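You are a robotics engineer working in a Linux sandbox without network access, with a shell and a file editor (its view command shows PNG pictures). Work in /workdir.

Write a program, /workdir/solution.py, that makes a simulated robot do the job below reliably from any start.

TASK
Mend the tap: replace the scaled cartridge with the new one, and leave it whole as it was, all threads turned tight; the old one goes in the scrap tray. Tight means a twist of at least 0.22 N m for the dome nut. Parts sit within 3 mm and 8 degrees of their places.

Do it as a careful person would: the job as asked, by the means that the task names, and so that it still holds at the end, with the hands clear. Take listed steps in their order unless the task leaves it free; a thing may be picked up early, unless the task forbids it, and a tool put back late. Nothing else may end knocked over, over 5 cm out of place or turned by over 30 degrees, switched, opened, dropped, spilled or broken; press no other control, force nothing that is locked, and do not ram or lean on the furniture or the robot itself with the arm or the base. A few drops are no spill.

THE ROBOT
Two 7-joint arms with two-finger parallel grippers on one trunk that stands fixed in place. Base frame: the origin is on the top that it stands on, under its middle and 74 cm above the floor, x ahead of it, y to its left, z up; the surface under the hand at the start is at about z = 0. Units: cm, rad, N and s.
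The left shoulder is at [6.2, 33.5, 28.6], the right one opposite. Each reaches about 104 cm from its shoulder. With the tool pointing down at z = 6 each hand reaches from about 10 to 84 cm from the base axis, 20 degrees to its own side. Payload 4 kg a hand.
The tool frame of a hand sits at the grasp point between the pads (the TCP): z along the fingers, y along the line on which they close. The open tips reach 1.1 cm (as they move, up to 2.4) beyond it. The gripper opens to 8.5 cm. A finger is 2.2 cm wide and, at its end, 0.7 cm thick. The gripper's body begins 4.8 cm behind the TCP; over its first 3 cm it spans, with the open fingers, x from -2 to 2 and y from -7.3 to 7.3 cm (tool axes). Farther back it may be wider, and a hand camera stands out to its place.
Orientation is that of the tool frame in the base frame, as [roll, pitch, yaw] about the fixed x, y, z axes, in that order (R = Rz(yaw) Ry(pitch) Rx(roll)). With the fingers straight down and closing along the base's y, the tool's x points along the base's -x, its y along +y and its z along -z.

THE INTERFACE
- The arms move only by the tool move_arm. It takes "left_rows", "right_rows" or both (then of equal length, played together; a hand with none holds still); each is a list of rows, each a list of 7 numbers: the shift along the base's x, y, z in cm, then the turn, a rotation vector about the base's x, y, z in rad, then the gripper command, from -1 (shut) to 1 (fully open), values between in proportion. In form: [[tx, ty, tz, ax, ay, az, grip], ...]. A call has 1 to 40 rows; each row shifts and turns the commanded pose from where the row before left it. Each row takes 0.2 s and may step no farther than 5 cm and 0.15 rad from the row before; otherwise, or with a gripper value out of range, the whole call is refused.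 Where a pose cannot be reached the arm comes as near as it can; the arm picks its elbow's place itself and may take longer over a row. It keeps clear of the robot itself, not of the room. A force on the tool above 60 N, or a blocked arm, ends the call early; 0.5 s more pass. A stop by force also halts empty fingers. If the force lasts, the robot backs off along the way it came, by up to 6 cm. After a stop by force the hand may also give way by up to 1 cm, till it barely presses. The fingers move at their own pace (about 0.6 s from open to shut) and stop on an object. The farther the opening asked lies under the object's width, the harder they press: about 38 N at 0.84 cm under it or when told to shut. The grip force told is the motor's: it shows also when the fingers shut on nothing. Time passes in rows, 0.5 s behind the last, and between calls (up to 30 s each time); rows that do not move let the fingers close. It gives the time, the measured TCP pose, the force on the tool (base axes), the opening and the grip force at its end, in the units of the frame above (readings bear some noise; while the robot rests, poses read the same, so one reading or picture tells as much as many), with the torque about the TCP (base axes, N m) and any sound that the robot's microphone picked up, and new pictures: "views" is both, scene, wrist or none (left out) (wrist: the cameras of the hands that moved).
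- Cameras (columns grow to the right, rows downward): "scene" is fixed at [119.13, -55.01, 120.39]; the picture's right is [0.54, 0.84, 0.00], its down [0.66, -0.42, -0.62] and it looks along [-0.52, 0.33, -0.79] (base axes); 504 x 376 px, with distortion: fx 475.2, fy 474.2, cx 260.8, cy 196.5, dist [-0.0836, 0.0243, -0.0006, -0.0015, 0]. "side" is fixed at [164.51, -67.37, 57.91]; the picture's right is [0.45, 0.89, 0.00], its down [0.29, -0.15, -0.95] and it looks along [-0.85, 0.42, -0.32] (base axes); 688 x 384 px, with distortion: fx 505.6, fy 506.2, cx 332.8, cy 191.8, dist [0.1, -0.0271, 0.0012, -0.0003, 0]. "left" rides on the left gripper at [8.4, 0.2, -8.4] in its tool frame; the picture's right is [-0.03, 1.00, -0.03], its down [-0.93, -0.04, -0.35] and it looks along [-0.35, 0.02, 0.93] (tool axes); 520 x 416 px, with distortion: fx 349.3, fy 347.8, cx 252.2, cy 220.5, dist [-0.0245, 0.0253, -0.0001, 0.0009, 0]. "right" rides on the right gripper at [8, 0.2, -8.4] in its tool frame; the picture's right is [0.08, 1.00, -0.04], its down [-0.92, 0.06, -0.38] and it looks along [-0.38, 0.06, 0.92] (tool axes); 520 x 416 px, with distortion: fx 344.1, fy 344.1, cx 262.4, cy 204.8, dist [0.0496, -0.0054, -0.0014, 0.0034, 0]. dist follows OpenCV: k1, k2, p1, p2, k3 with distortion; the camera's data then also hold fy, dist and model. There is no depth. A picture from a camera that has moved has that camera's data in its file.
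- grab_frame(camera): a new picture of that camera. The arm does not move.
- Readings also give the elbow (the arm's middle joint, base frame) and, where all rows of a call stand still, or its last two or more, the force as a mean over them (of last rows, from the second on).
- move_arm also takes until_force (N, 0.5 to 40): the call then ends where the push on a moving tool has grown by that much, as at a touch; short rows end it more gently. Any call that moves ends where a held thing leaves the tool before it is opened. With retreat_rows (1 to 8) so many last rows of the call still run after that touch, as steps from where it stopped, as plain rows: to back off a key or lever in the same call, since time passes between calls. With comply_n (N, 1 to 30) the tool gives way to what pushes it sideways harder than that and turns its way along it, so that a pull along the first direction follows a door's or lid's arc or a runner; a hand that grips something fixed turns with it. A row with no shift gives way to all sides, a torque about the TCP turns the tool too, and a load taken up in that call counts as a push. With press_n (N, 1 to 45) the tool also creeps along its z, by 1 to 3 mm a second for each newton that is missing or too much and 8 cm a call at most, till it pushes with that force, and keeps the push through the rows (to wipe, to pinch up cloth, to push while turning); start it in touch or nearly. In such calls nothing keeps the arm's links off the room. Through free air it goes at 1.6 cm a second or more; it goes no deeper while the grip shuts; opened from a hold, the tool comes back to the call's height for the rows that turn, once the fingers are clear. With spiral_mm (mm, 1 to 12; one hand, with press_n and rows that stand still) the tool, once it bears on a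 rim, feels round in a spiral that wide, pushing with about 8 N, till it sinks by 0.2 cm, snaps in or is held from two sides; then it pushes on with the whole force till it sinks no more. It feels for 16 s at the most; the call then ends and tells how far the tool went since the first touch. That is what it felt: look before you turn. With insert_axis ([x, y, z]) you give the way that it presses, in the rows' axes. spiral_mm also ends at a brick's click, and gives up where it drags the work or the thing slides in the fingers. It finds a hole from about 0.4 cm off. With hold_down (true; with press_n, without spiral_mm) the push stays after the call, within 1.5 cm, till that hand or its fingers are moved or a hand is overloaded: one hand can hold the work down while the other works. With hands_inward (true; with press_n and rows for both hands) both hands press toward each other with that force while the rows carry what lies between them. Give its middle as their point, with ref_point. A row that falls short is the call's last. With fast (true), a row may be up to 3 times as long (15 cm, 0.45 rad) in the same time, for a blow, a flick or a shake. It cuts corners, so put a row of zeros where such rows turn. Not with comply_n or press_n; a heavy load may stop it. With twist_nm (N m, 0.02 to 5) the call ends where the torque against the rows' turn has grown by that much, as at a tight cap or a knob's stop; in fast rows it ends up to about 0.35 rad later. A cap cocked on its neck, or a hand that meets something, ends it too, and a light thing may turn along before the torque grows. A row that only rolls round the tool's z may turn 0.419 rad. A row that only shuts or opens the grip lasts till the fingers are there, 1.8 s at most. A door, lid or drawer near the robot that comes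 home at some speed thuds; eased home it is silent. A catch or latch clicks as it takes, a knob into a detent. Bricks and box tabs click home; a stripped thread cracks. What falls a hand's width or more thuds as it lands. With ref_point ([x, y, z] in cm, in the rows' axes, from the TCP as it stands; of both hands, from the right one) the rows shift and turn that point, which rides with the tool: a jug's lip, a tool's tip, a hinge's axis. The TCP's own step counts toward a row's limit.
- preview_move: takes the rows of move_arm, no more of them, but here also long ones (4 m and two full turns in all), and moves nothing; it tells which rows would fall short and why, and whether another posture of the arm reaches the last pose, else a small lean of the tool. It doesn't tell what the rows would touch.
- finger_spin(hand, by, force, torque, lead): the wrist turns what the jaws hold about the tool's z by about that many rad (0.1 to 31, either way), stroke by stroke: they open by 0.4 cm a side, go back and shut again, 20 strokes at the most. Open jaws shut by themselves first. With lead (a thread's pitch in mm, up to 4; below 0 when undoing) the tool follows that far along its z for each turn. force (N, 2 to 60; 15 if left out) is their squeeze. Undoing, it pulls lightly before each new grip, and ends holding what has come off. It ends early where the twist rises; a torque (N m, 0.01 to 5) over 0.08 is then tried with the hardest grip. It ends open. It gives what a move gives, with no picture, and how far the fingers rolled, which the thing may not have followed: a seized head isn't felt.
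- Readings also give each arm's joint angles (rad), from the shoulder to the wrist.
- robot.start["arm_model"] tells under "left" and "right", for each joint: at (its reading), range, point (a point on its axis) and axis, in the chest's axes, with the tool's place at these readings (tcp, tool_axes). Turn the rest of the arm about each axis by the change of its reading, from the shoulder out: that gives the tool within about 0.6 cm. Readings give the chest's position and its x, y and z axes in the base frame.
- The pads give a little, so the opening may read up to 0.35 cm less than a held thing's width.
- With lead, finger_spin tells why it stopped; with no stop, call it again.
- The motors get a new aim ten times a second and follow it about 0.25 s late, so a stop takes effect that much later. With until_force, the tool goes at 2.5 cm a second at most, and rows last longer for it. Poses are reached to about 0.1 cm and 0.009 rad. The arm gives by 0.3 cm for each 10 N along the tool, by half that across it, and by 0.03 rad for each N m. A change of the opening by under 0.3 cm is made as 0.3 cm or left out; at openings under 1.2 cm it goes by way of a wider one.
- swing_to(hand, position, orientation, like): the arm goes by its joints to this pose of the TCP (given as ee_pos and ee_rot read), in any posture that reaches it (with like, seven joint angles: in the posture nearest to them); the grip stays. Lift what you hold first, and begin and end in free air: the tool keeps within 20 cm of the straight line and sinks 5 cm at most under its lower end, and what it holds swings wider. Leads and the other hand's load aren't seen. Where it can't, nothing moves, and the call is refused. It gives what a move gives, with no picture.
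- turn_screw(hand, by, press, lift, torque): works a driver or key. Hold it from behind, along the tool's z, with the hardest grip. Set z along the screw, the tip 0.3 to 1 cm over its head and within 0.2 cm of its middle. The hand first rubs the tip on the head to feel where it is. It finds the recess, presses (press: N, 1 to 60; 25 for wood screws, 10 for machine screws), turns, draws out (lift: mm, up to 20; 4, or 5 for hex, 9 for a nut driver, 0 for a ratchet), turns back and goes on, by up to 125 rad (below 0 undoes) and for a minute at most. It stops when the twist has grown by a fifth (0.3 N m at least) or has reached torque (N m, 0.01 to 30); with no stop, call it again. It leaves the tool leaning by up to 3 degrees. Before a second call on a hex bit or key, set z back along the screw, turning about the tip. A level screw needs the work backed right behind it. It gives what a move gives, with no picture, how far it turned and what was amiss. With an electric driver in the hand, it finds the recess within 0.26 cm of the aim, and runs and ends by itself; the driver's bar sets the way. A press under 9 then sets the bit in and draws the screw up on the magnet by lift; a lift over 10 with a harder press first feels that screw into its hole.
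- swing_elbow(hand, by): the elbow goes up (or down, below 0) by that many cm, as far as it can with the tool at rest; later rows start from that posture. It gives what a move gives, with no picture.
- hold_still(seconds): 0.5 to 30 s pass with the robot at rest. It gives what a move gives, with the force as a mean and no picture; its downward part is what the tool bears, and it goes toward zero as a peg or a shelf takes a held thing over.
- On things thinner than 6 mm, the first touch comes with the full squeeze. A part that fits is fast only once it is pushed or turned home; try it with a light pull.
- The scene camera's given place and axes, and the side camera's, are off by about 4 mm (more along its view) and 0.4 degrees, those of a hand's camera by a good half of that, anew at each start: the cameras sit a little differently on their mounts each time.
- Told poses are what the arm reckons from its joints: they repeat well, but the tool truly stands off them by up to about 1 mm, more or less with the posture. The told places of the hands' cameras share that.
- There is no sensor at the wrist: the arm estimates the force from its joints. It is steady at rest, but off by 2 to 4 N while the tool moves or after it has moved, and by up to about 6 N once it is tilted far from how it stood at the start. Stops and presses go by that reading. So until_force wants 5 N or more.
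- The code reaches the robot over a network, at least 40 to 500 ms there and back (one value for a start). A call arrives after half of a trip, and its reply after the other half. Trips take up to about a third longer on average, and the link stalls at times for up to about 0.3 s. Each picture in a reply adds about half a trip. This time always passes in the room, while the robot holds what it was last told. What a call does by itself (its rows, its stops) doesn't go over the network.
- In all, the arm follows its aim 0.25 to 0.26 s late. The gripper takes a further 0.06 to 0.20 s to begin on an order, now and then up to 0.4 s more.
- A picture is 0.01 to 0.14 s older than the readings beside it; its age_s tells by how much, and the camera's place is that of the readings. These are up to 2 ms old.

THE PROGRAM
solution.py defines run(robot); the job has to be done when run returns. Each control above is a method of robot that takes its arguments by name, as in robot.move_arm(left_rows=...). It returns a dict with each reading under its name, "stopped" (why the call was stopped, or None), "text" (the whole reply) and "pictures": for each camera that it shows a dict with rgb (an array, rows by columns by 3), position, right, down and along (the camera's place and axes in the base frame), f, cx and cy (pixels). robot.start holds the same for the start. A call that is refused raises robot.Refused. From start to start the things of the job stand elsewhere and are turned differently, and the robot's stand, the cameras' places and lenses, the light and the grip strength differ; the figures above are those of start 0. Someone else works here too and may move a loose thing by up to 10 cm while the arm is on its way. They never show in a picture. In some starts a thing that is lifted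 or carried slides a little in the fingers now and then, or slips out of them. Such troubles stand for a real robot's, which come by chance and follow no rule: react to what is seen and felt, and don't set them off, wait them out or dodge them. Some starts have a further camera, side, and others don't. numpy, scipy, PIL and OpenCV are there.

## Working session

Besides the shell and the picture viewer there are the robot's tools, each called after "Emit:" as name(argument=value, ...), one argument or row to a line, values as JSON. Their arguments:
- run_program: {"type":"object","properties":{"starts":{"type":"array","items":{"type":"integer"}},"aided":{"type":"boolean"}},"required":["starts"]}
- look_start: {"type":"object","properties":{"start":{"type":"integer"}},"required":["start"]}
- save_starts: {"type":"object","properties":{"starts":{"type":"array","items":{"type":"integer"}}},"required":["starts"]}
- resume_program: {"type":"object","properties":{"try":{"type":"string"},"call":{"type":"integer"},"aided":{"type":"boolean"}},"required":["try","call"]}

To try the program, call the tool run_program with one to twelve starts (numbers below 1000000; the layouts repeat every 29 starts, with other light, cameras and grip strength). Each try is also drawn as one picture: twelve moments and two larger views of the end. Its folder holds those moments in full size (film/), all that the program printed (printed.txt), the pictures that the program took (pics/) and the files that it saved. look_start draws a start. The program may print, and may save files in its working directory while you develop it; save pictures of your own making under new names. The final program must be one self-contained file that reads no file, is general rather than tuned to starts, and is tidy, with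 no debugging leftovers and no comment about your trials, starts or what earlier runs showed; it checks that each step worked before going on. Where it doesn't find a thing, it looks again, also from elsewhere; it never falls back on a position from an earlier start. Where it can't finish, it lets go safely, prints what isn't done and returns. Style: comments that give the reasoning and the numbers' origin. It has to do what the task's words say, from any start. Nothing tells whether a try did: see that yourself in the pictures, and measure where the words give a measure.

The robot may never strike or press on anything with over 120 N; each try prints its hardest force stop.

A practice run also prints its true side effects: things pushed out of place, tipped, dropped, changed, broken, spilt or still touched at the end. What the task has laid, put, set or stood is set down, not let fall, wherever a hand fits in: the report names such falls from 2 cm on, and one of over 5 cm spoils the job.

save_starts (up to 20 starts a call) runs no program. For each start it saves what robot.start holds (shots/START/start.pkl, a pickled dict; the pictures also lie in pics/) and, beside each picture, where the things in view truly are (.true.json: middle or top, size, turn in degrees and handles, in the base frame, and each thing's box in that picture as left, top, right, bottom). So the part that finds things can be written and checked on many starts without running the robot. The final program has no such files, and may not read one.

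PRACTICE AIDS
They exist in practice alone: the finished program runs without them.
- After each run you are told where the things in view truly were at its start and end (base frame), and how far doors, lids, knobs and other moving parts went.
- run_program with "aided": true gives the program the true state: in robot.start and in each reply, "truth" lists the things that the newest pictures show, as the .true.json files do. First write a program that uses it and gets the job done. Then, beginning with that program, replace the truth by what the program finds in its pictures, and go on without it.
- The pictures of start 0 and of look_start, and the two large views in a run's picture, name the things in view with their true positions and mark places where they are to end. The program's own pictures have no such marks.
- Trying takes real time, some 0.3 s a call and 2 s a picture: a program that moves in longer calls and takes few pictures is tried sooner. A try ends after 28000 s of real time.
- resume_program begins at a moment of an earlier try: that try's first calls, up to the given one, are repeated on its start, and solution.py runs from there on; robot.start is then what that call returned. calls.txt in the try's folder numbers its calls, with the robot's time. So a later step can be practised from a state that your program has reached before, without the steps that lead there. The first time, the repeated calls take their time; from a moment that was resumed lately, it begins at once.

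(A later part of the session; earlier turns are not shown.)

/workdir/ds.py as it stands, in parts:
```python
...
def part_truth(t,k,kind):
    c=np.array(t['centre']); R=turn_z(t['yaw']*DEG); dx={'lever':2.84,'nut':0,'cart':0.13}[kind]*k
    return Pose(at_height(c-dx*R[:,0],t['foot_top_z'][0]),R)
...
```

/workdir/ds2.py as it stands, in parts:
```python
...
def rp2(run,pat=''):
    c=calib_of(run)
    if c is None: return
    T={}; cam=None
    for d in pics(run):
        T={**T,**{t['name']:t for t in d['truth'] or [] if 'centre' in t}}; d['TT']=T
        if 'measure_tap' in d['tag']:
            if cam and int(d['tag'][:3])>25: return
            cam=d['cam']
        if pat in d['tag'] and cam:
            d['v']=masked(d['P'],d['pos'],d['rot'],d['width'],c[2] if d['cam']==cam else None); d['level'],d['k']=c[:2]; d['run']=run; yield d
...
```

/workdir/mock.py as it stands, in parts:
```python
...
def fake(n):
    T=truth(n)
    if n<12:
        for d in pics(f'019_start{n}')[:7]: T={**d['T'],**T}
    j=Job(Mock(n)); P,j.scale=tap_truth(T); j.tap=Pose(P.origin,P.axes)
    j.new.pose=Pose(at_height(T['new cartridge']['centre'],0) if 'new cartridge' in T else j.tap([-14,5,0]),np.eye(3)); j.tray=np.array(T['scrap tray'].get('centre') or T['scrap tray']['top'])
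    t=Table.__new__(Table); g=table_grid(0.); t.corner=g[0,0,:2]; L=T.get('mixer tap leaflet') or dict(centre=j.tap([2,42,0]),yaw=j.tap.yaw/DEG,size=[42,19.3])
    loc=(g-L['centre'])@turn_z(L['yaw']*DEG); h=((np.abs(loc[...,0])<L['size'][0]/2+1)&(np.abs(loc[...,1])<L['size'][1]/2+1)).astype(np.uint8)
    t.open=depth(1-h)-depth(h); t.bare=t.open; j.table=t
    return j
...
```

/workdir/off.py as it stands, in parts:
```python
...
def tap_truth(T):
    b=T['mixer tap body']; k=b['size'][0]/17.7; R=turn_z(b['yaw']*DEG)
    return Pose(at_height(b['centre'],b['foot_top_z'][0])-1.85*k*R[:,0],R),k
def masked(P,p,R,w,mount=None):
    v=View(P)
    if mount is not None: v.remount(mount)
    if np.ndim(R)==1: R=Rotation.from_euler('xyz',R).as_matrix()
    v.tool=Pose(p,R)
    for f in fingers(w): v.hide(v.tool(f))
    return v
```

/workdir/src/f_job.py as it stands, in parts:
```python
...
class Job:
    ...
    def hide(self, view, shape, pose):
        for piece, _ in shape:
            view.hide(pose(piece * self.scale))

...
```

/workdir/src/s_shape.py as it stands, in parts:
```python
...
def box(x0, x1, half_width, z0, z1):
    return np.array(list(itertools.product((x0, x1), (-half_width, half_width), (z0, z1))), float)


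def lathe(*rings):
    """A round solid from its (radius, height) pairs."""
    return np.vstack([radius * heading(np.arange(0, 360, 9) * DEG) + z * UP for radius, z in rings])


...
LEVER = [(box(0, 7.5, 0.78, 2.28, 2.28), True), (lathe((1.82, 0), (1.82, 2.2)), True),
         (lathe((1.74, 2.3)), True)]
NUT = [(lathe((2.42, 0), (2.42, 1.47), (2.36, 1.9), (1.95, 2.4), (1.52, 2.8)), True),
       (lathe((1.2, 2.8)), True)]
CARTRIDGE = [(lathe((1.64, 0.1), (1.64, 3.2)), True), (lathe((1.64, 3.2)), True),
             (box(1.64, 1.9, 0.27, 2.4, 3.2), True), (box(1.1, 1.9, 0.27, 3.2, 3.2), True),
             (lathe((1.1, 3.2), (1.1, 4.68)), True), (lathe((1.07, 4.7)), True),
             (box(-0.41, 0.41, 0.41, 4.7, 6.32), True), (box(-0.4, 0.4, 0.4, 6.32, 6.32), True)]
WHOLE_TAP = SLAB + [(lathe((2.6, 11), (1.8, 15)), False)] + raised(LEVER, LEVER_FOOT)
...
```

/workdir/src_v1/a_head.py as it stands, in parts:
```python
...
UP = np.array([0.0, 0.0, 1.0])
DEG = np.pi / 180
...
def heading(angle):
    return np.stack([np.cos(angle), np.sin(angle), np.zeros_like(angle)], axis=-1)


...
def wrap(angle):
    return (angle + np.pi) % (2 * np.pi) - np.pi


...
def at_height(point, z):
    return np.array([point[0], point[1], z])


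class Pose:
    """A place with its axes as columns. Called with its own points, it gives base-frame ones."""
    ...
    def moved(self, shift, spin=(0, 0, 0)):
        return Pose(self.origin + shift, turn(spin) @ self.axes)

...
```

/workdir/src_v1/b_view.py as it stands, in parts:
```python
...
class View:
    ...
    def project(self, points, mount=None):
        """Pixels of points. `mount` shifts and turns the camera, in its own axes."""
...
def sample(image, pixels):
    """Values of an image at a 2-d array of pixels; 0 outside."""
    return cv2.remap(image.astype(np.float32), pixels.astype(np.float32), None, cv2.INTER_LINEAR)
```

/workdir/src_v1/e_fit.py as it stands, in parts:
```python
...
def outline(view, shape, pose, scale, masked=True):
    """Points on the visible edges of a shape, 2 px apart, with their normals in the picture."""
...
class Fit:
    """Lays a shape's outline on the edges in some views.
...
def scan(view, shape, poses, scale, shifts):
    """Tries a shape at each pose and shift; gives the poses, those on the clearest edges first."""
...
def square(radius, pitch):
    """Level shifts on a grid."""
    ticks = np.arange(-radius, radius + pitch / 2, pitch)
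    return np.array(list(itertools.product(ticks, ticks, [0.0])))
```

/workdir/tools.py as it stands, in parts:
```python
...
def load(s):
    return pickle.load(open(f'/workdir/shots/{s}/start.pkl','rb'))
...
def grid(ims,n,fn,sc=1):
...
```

View /workdir/v/a.png

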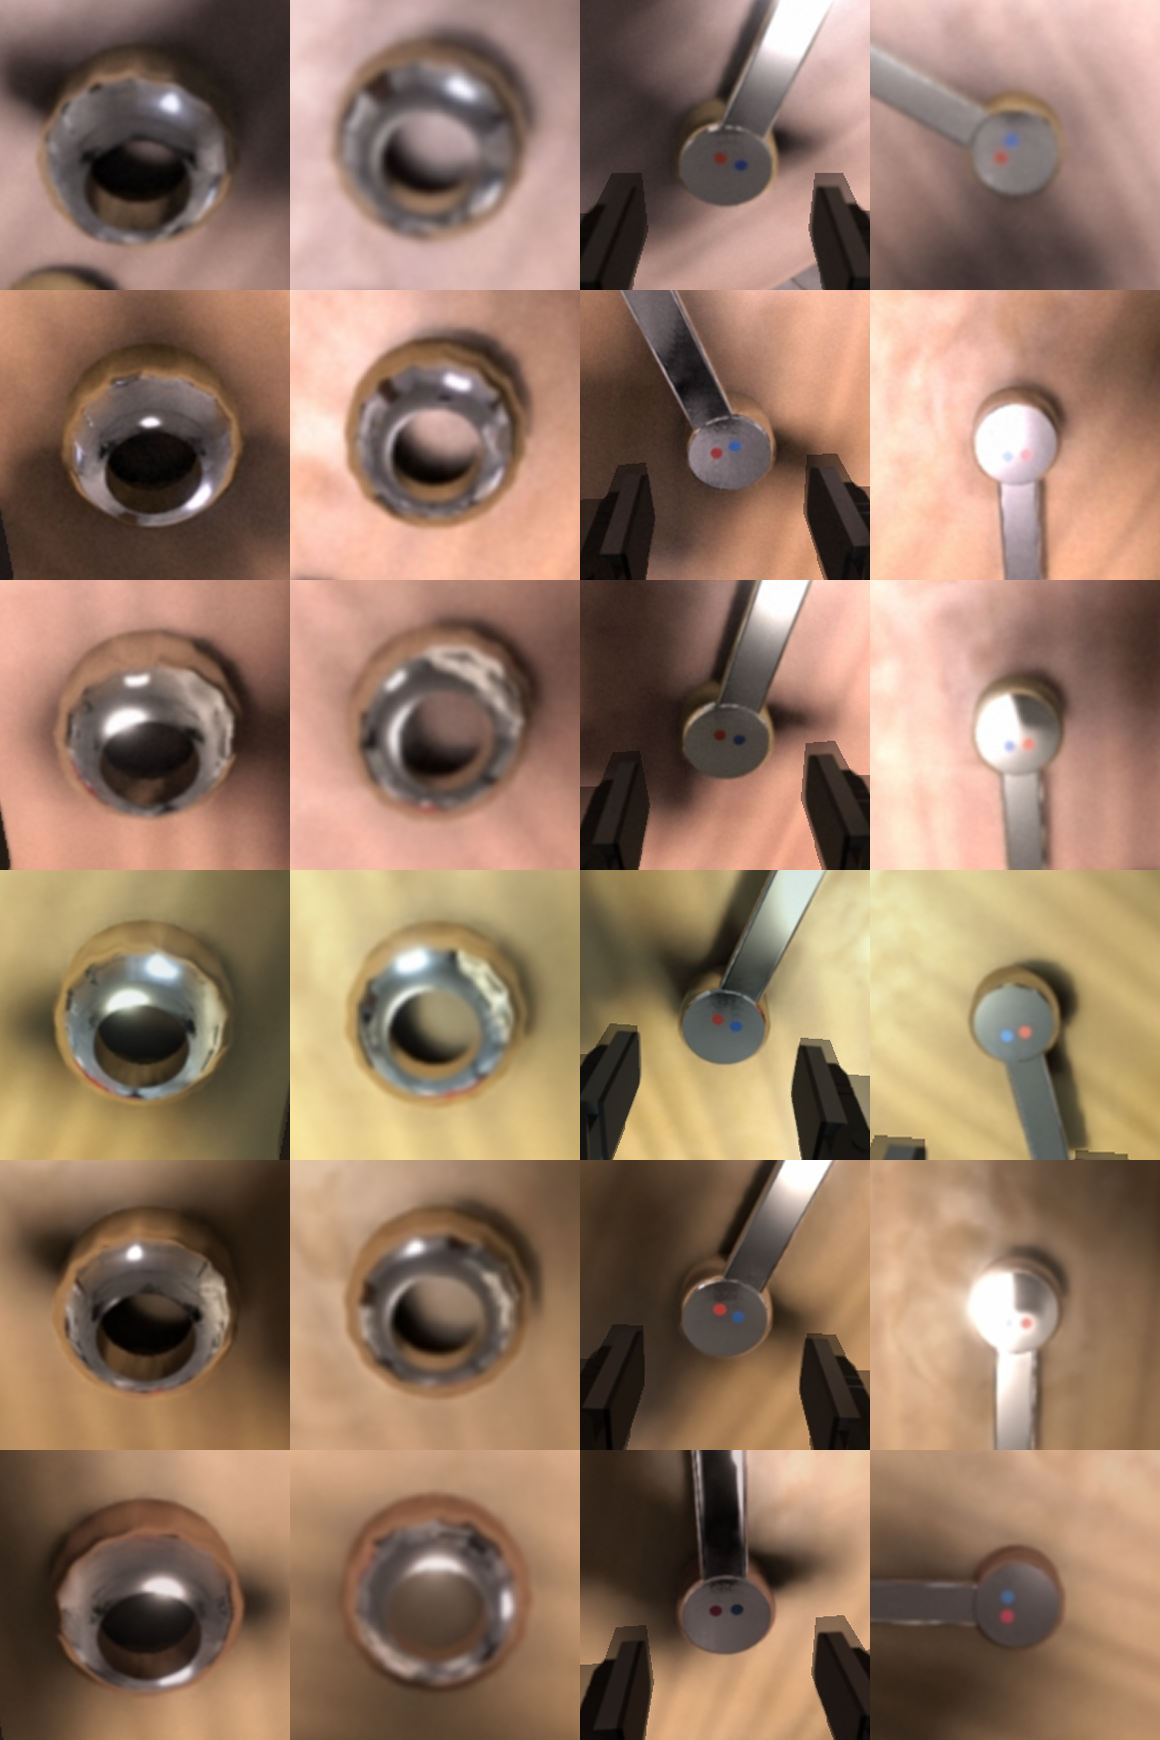

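```bash
cd /workdir && sed -i "s/if pat in d\['tag'\] and cam:/if pat in d['tag'] and cam and d['cam']!='scene':/" ds2.py && rm v/a.png && python t2.py
```

```text
Counter({('dome nut', np.True_): 31, ('new cartridge', False): 30, ('dome nut', False): 15, ('scaled cartridge', np.True_): 14, ('new cartridge', np.True_): 11, ('tap lever', np.True_): 10, ('tap lever', False): 10})
```

View /workdir/v/a.png

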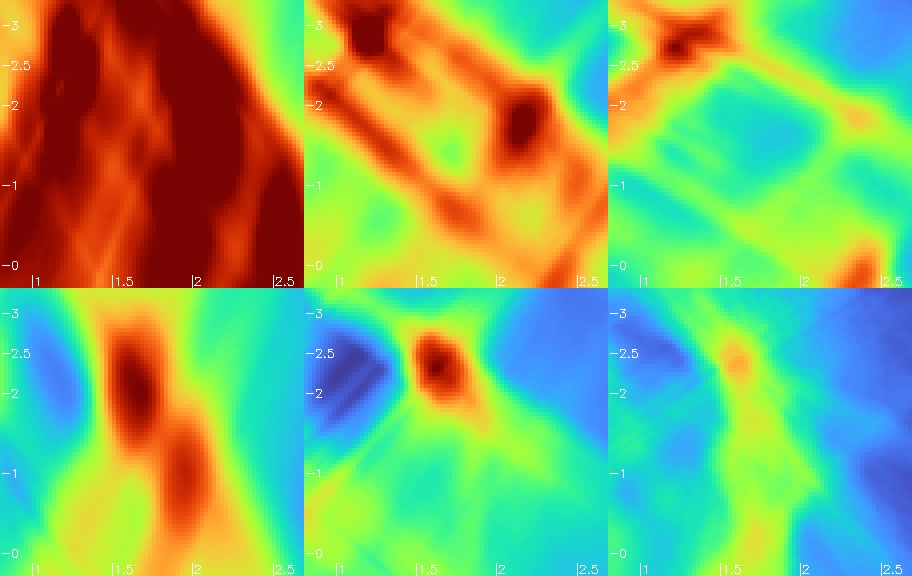

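```bash
cd /workdir && cat > t3.py <<'EOF'
from ds2 import *
S=pickle.load(open('/tmp/S.pkl','rb'))
for s in S: s['v']=masked(s['P'],s['pos'],s['rot'],s['width'],s['mount']); s['G']=Pose(*s['G']); s['mode']='held' if s['held'] else 'far' if s['pos'][2]>15 else 'near'
def ev(n,sh,name):
    o=name
    for mode in('far','near','held'):
        E=[]
        for s in S:
            if s['n']!=n or s['mode']!=mode: continue
            G=s['G']; f=Fit([s['v']],sh,Pose(G.origin if s['held'] else at_height(G.origin,s['level']),G.axes),s['k'],[.3,.3,0,0,0,.1],.3)
            E.append([f.score,*((f.pose.origin-G.origin)@s['v'].tool.axes)[:2],wrap(f.pose.yaw-G.yaw)/DEG*(n!='dome nut')])
        E=np.array(E); o+=' | %s sc %.2f min %.2f x %.2f±%.2f y ±%.2f yaw ±%.1f'%(mode,E[:,0].mean(),E[:,0].min(),E[:,1].mean(),E[:,1].std(),E[:,2].std(),E[:,3].std())
    print(o)
if __name__=='__main__':
  ev('tap lever',LEVER,'old')
  for hw in (.62,.68,.74):
    for wall in (True,False):
        ev('tap lever',[(lathe((1.82,0),(1.82,2.2)),wall),(box(0,7.45,hw,2.28,2.28),True),(lathe((1.63,2.33)),True)],f'{hw} {wall}')
  ev('dome nut',NUT,'old')
  for crisp in (True,False):
    for r,z in ((2.15,1.8),(2.1,1.9)):
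        ev('dome nut',[(NUT[0][0],crisp),(lathe((r,z)),True),(lathe((1.2,2.82)),True)],f'{crisp} {r}')
  ev('new cartridge',CARTRIDGE,'cart')
  # mean top view of the lever
  acc=[]
  for s in S:
    if s['n']=='tap lever' and s['mode']!='far':
        sh=[(lathe((1.82,0),(1.82,2.2)),False),(box(0,7.45,.68,2.28,2.28),True),(lathe((1.63,2.33)),True)]
        f=Fit([s['v']],sh,s['G'],s['k'],[.3,.3,0,0,0,.1],.3); x,y=np.meshgrid(np.arange(-1,1,.01),np.arange(-1,1,.01)); X=np.dstack([x,y,x*0+2.33])
        b=cv2.GaussianBlur(sample(s['v'].blueness,s['v'].project(f.pose(X*s['k']))),(0,0),12); acc.append([*X.reshape(-1,3)[b.argmax()][:2],*X.reshape(-1,3)[b.argmin()][:2]])
  print(np.mean(acc,0).round(3),np.std(acc,0).round(3))
EOF
python t3.py
```

```text
old | far sc 0.39 min 0.34 x 0.13±0.06 y ±0.08 yaw ±1.3 | near sc 0.36 min 0.34 x 0.07±0.11 y ±0.07 yaw ±0.5 | held sc 0.37 min 0.26 x 0.01±0.15 y ±0.07 yaw ±1.1
0.62 True | far sc 0.40 min 0.35 x 0.07±0.06 y ±0.04 yaw ±1.0 | near sc 0.31 min 0.24 x 0.03±0.10 y ±0.06 yaw ±0.2 | held sc 0.39 min 0.32 x -0.06±0.13 y ±0.07 yaw ±1.1
0.62 False | far sc 0.40 min 0.39 x 0.06±0.05 y ±0.04 yaw ±1.0 | near sc 0.37 min 0.32 x -0.06±0.12 y ±0.10 yaw ±0.4 | held sc 0.39 min 0.27 x -0.05±0.16 y ±0.08 yaw ±1.5
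0.68 True | far sc 0.41 min 0.36 x 0.06±0.06 y ±0.03 yaw ±1.0 | near sc 0.41 min 0.29 x 0.03±0.10 y ±0.06 yaw ±0.3 | held sc 0.42 min 0.35 x -0.06±0.13 y ±0.07 yaw ±0.6
0.68 False | far sc 0.42 min 0.40 x 0.06±0.05 y ±0.04 yaw ±1.0 | near sc 0.48 min 0.38 x -0.07±0.11 y ±0.07 yaw ±0.4 | held sc 0.43 min 0.31 x -0.05±0.15 y ±0.08 yaw ±1.1
0.74 True | far sc 0.44 min 0.34 x 0.08±0.05 y ±0.03 yaw ±1.1 | near sc 0.38 min 0.27 x 0.02±0.09 y ±0.05 yaw ±0.7 | held sc 0.46 min 0.40 x -0.06±0.13 y ±0.07 yaw ±1.0
0.74 False | far sc 0.45 min 0.38 x 0.08±0.05 y ±0.04 yaw ±1.0 | near sc 0.45 min 0.34 x -0.09±0.12 y ±0.05 yaw ±0.8 | held sc 0.49 min 0.37 x -0.05±0.15 y ±0.08 yaw ±0.5
old | far sc 0.50 min 0.45 x 0.07±0.04 y ±0.08 yaw ±0.0 | near sc 0.43 min 0.32 x -0.04±0.06 y ±0.10 yaw ±0.0 | held sc 0.44 min 0.23 x -0.00±0.13 y ±0.05 yaw ±0.0
True 2.15 | far sc 0.45 min 0.40 x 0.08±0.04 y ±0.09 yaw ±0.0 | near sc 0.38 min 0.29 x -0.02±0.04 y ±0.10 yaw ±0.0 | held sc 0.34 min 0.21 x 0.01±0.14 y ±0.05 yaw ±0.0
True 2.1 | far sc 0.48 min 0.43 x 0.09±0.05 y ±0.09 yaw ±0.0 | near sc 0.37 min 0.29 x -0.03±0.06 y ±0.10 yaw ±0.0 | held sc 0.33 min 0.21 x 0.01±0.14 y ±0.05 yaw ±0.0
False 2.15 | far sc 0.37 min 0.29 x 0.04±0.09 y ±0.09 yaw ±0.0 | near sc 0.41 min 0.27 x -0.03±0.05 y ±0.10 yaw ±0.0 | held sc 0.31 min 0.14 x 0.05±0.12 y ±0.06 yaw ±0.0
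False 2.1 | far sc 0.43 min 0.36 x 0.04±0.10 y ±0.12 yaw ±0.0 | near sc 0.39 min 0.27 x -0.00±0.08 y ±0.11 yaw ±0.0 | held sc 0.30 min 0.14 x 0.02±0.14 y ±0.04 yaw ±0.0
cart | far sc 0.59 min 0.52 x 0.04±0.04 y ±0.06 yaw ±1.0 | near sc 0.60 min 0.52 x -0.00±0.06 y ±0.05 yaw ±0.7 | held sc 0.45 min 0.33 x -0.03±0.12 y ±0.04 yaw ±1.6
[ 0.375 -0.391  0.37   0.365] [0.072 0.044 0.065 0.049]
```

```bash
cd /workdir && cat > t4.py <<'EOF'
from t3 import *
def LV(wall,r): return [(lathe((1.82,0),(1.82,2.2)),wall),(box(0,7.45,.72,2.28,2.28),True),(lathe((1.63,2.33)),True)]+[(lathe((r,2.33))+[.37,y,0],True) for y in(-.38,.38)]
if __name__=='__main__':
  for wall in (True,False):
    for r in (.22,.26): ev('tap lever',LV(wall,r),f'{wall} {r}')
  def edge(v,sh,P,k):
    p,n=outline(v,sh,P,k); u=v.project(P(p*k))[None]; a=sum(sample(s,u)*q[:,None] for s,q in zip(v.slopes,n.T)); g=(cv2.blur(a,(8,1))**2).sum(2); return (g/(g+400)).mean()
  def grey(v,P,k,n):
    a=heading(np.arange(0,360,15)*DEG); r,z,R=(1.2,2.3,3.2) if n=='tap lever' else (1.7,2.6,3.8)
    i=sample(v.blueness,v.project(P((r*a+z*UP)*k))[None])[0]; u=v.project(P((R*a+UP)*k))[None]; o=sample(v.blueness,u)[sample(v.clear,u)>.99]
    return np.percentile(i,25)-np.percentile(o,75) if len(o) else 0
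  def wide(v,sh,n,c,k):
    rounds=[(p,cr) for p,cr in sh if len(p)>8 and abs(p[:,0].mean())<.01]; F=[]
    for place in scan(v,rounds,[Pose(c+s,np.eye(3)) for s in square(12,4)],k,square(2,.16))[:3]:
        for p in scan(v,sh,[place.moved(0,y*DEG*UP) for y in ([0] if n=='dome nut' else range(0,360,6))],k,square(.6,.12))[:2]:
            f=Fit([v],sh,p,k,[.3,.3,0,0,0,.1],.3)
            if len(outline(v,sh,f.pose,k)[0])>.7*len(outline(v,sh,f.pose,k,False)[0]): F.append(f)
    return max(F,key=lambda f:f.score,default=None)
  for n,sh in (('tap lever',LV(False,.24)),('dome nut',NUT)):
    T=[];N=[]
    for s in S:
        if s['held']: continue
        k=s['k']; v=masked(s['P'],s['pos'],s['rot'],s['width'],s['mount']); Q=tap_truth(s['TT'])[0]
        for pc,_ in WHOLE_TAP[:6]: v.hide(Q(pc*k))
        if s['n']==n:
            f=Fit([v],sh,Pose(at_height(s['G'].origin,s['level']),s['G'].axes),k,[.3,.3,0,0,0,.1],.3); T.append([f.score,edge(v,sh,f.pose,k),grey(v,f.pose,k,n)])
        for n2,(s2,k2) in KINDS.items():
            if n2 in s['TT']:
                for pc,_ in s2: v.hide(part_truth(s['TT'][n2],k,k2)(pc*k*1.1))
        if 'scrap tray' in s['TT']: v.hide(at_height(s['TT']['scrap tray']['centre'],s['level'])+lathe((8.5,1)))
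        f=wide(v,sh,n,at_height(s['G'].origin,s['level']),k)
        if f: N.append([f.score,edge(v,sh,f.pose,k),grey(v,f.pose,k,n)])
    print(n,'true',np.sort(T,0)[[0,1,2,len(T)//2]].T.round(2).tolist(),'null',np.sort(N,0)[[len(N)//2,-4,-3,-2,-1]].T.round(2).tolist())
EOF
python t4.py
```

```text
True 0.22 | far sc 0.45 min 0.37 x 0.07±0.05 y ±0.03 yaw ±1.2 | near sc 0.42 min 0.34 x -0.08±0.10 y ±0.05 yaw ±0.2 | held sc 0.44 min 0.36 x -0.06±0.13 y ±0.07 yaw ±1.1
True 0.26 | far sc 0.44 min 0.37 x 0.07±0.06 y ±0.03 yaw ±1.2 | near sc 0.40 min 0.33 x -0.06±0.09 y ±0.05 yaw ±0.3 | held sc 0.44 min 0.33 x -0.06±0.13 y ±0.07 yaw ±1.1
False 0.22 | far sc 0.46 min 0.41 x 0.06±0.04 y ±0.04 yaw ±1.1 | near sc 0.51 min 0.44 x -0.11±0.08 y ±0.05 yaw ±0.3 | held sc 0.47 min 0.35 x -0.07±0.15 y ±0.07 yaw ±1.3
False 0.26 | far sc 0.46 min 0.40 x 0.06±0.05 y ±0.03 yaw ±1.1 | near sc 0.48 min 0.42 x -0.10±0.08 y ±0.05 yaw ±0.4 | held sc 0.45 min 0.30 x -0.07±0.13 y ±0.07 yaw ±1.2
tap lever true [[0.41, 0.44, 0.44, 0.48], [0.63, 0.66, 0.73, 0.81], [0.13, 0.14, 0.2, 0.28]] null [[0.25, 0.31, 0.31, 0.39, 0.42], [0.49, 0.57, 0.59, 0.6, 0.77], [-0.06, 0.15, 0.24, 0.37, 0.46]]
dome nut true [[0.32, 0.33, 0.36, 0.46], [0.64, 0.65, 0.65, 0.71], [0.07, 0.07, 0.1, 0.14]] null [[0.12, 0.22, 0.23, 0.27, 0.28], [0.29, 0.51, 0.65, 0.83, 0.9], [-0.01, 0.16, 0.2, 0.31, 0.37]]
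```

```bash
cd /workdir && for s in 0 1 2 3 4 5 7 15 17 19; do echo "$s: $(grep -E '^## gauge' runs/026_start$s/log.txt | awk '{printf "%s %s; ",substr($3,1,3),$NF}') first stop: $(grep -B0 -A1 'screw_on.*twist_nm.: 0.5.*stopped' runs/026_start$s/log.txt | grep -m1 'do up' | cut -c10-12) undo: $(grep '^## undo' runs/026_start$s/log.txt | head -12| awk '$3>p{printf "%s ",$4; p=$3}')"; done; python - <<'EOF'
import sys; sys.path.insert(0,'/workdir')
from ds2 import *
ims=[]
for r in ['026_start%d'%i for i in (1,2,3,4,7,19)]:
    L=[d for d in rp2(r,'scrap_cartridge') if d['tag'].endswith('_scrap_cartridge')]
    ims+=[cv2.resize(d['P']['rgb'],None,fx=.5,fy=.5,interpolation=cv2.INTER_AREA) for d in L[-2:]]
grid(ims,4,'/workdir/v/a.png')
EOF
```

```text
0: lev 0.22; dom 0.33; old 0.3; new 0.22; new 0.25;  first stop: 10  undo: 0.07 0.05 0.05 0.06 0.08 0.08 0.46 
1: lev 0.11; dom 0.24; old 0.15; new 0.14; new 0.14; dom 0.09; lev 0.24; lev 0.1;  first stop: 11  undo: 0.03 0.01 0.09 0.08 0.08 0.1 0.07 0.06 0.36 
2: lev 0.05; dom 0.07; old 0.06; new 0.04; new 0.04; dom -0.02; lev 0.15; lev 0.03;  first stop: 10  undo: 0.09 0.1 0.07 0.06 0.06 0.07 0.06 0.07 0.32 
3: lev 0.1; dom 0.17; old 0.11; new 0.12; new 0.13; dom 0.08; lev 0.22; lev 0.07;  first stop: 11  undo: 0.04 0.05 0.06 0.06 0.04 0.07 0.05 0.06 0.05 0.37 
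4: lev 0.31; dom 0.31; old 0.32; new 0.33; new 0.32; dom 0.27; lev 0.4; lev 0.29;  first stop: 9 [ undo: 0.05 0.07 0.04 0.06 0.07 0.06 0.07 0.32 
5: lev 0.29; dom 0.26; old 0.32;  first stop:  undo: 0.06 0.08 0.06 0.05 0.08 0.06 0.12 0.05 0.09 0.08 0.31 
7: lev 0.36; dom 0.47; old 0.38; new 0.35; new 0.35; dom 0.29; lev 0.46; lev 0.33;  first stop: 10  undo: 0.05 0.07 0.06 0.06 0.06 0.06 0.47 
15: lev 0.22; dom 0.23; old 0.26; new 0.24; new 0.27;  first stop: 8 [ undo: 0.09 0.06 0.08 0.06 0.08 0.06 0.08 0.47 
17: lev 0.02; dom -0.02; old 0.06; new 0.06; new 0.05; dom -0.01; lev 0.13; lev 0.02;  first stop: 8 [ undo: 0.04 0.06 0.07 0.08 0.04 0.08 0.07 0.35 
19: lev 0.12; dom 0.08; old 0.13; new 0.15; new 0.13;  first stop: 10  undo: 0.06 0.06 0.05 0.07 0.07 0.07 0.07 0.05 0.38 
```

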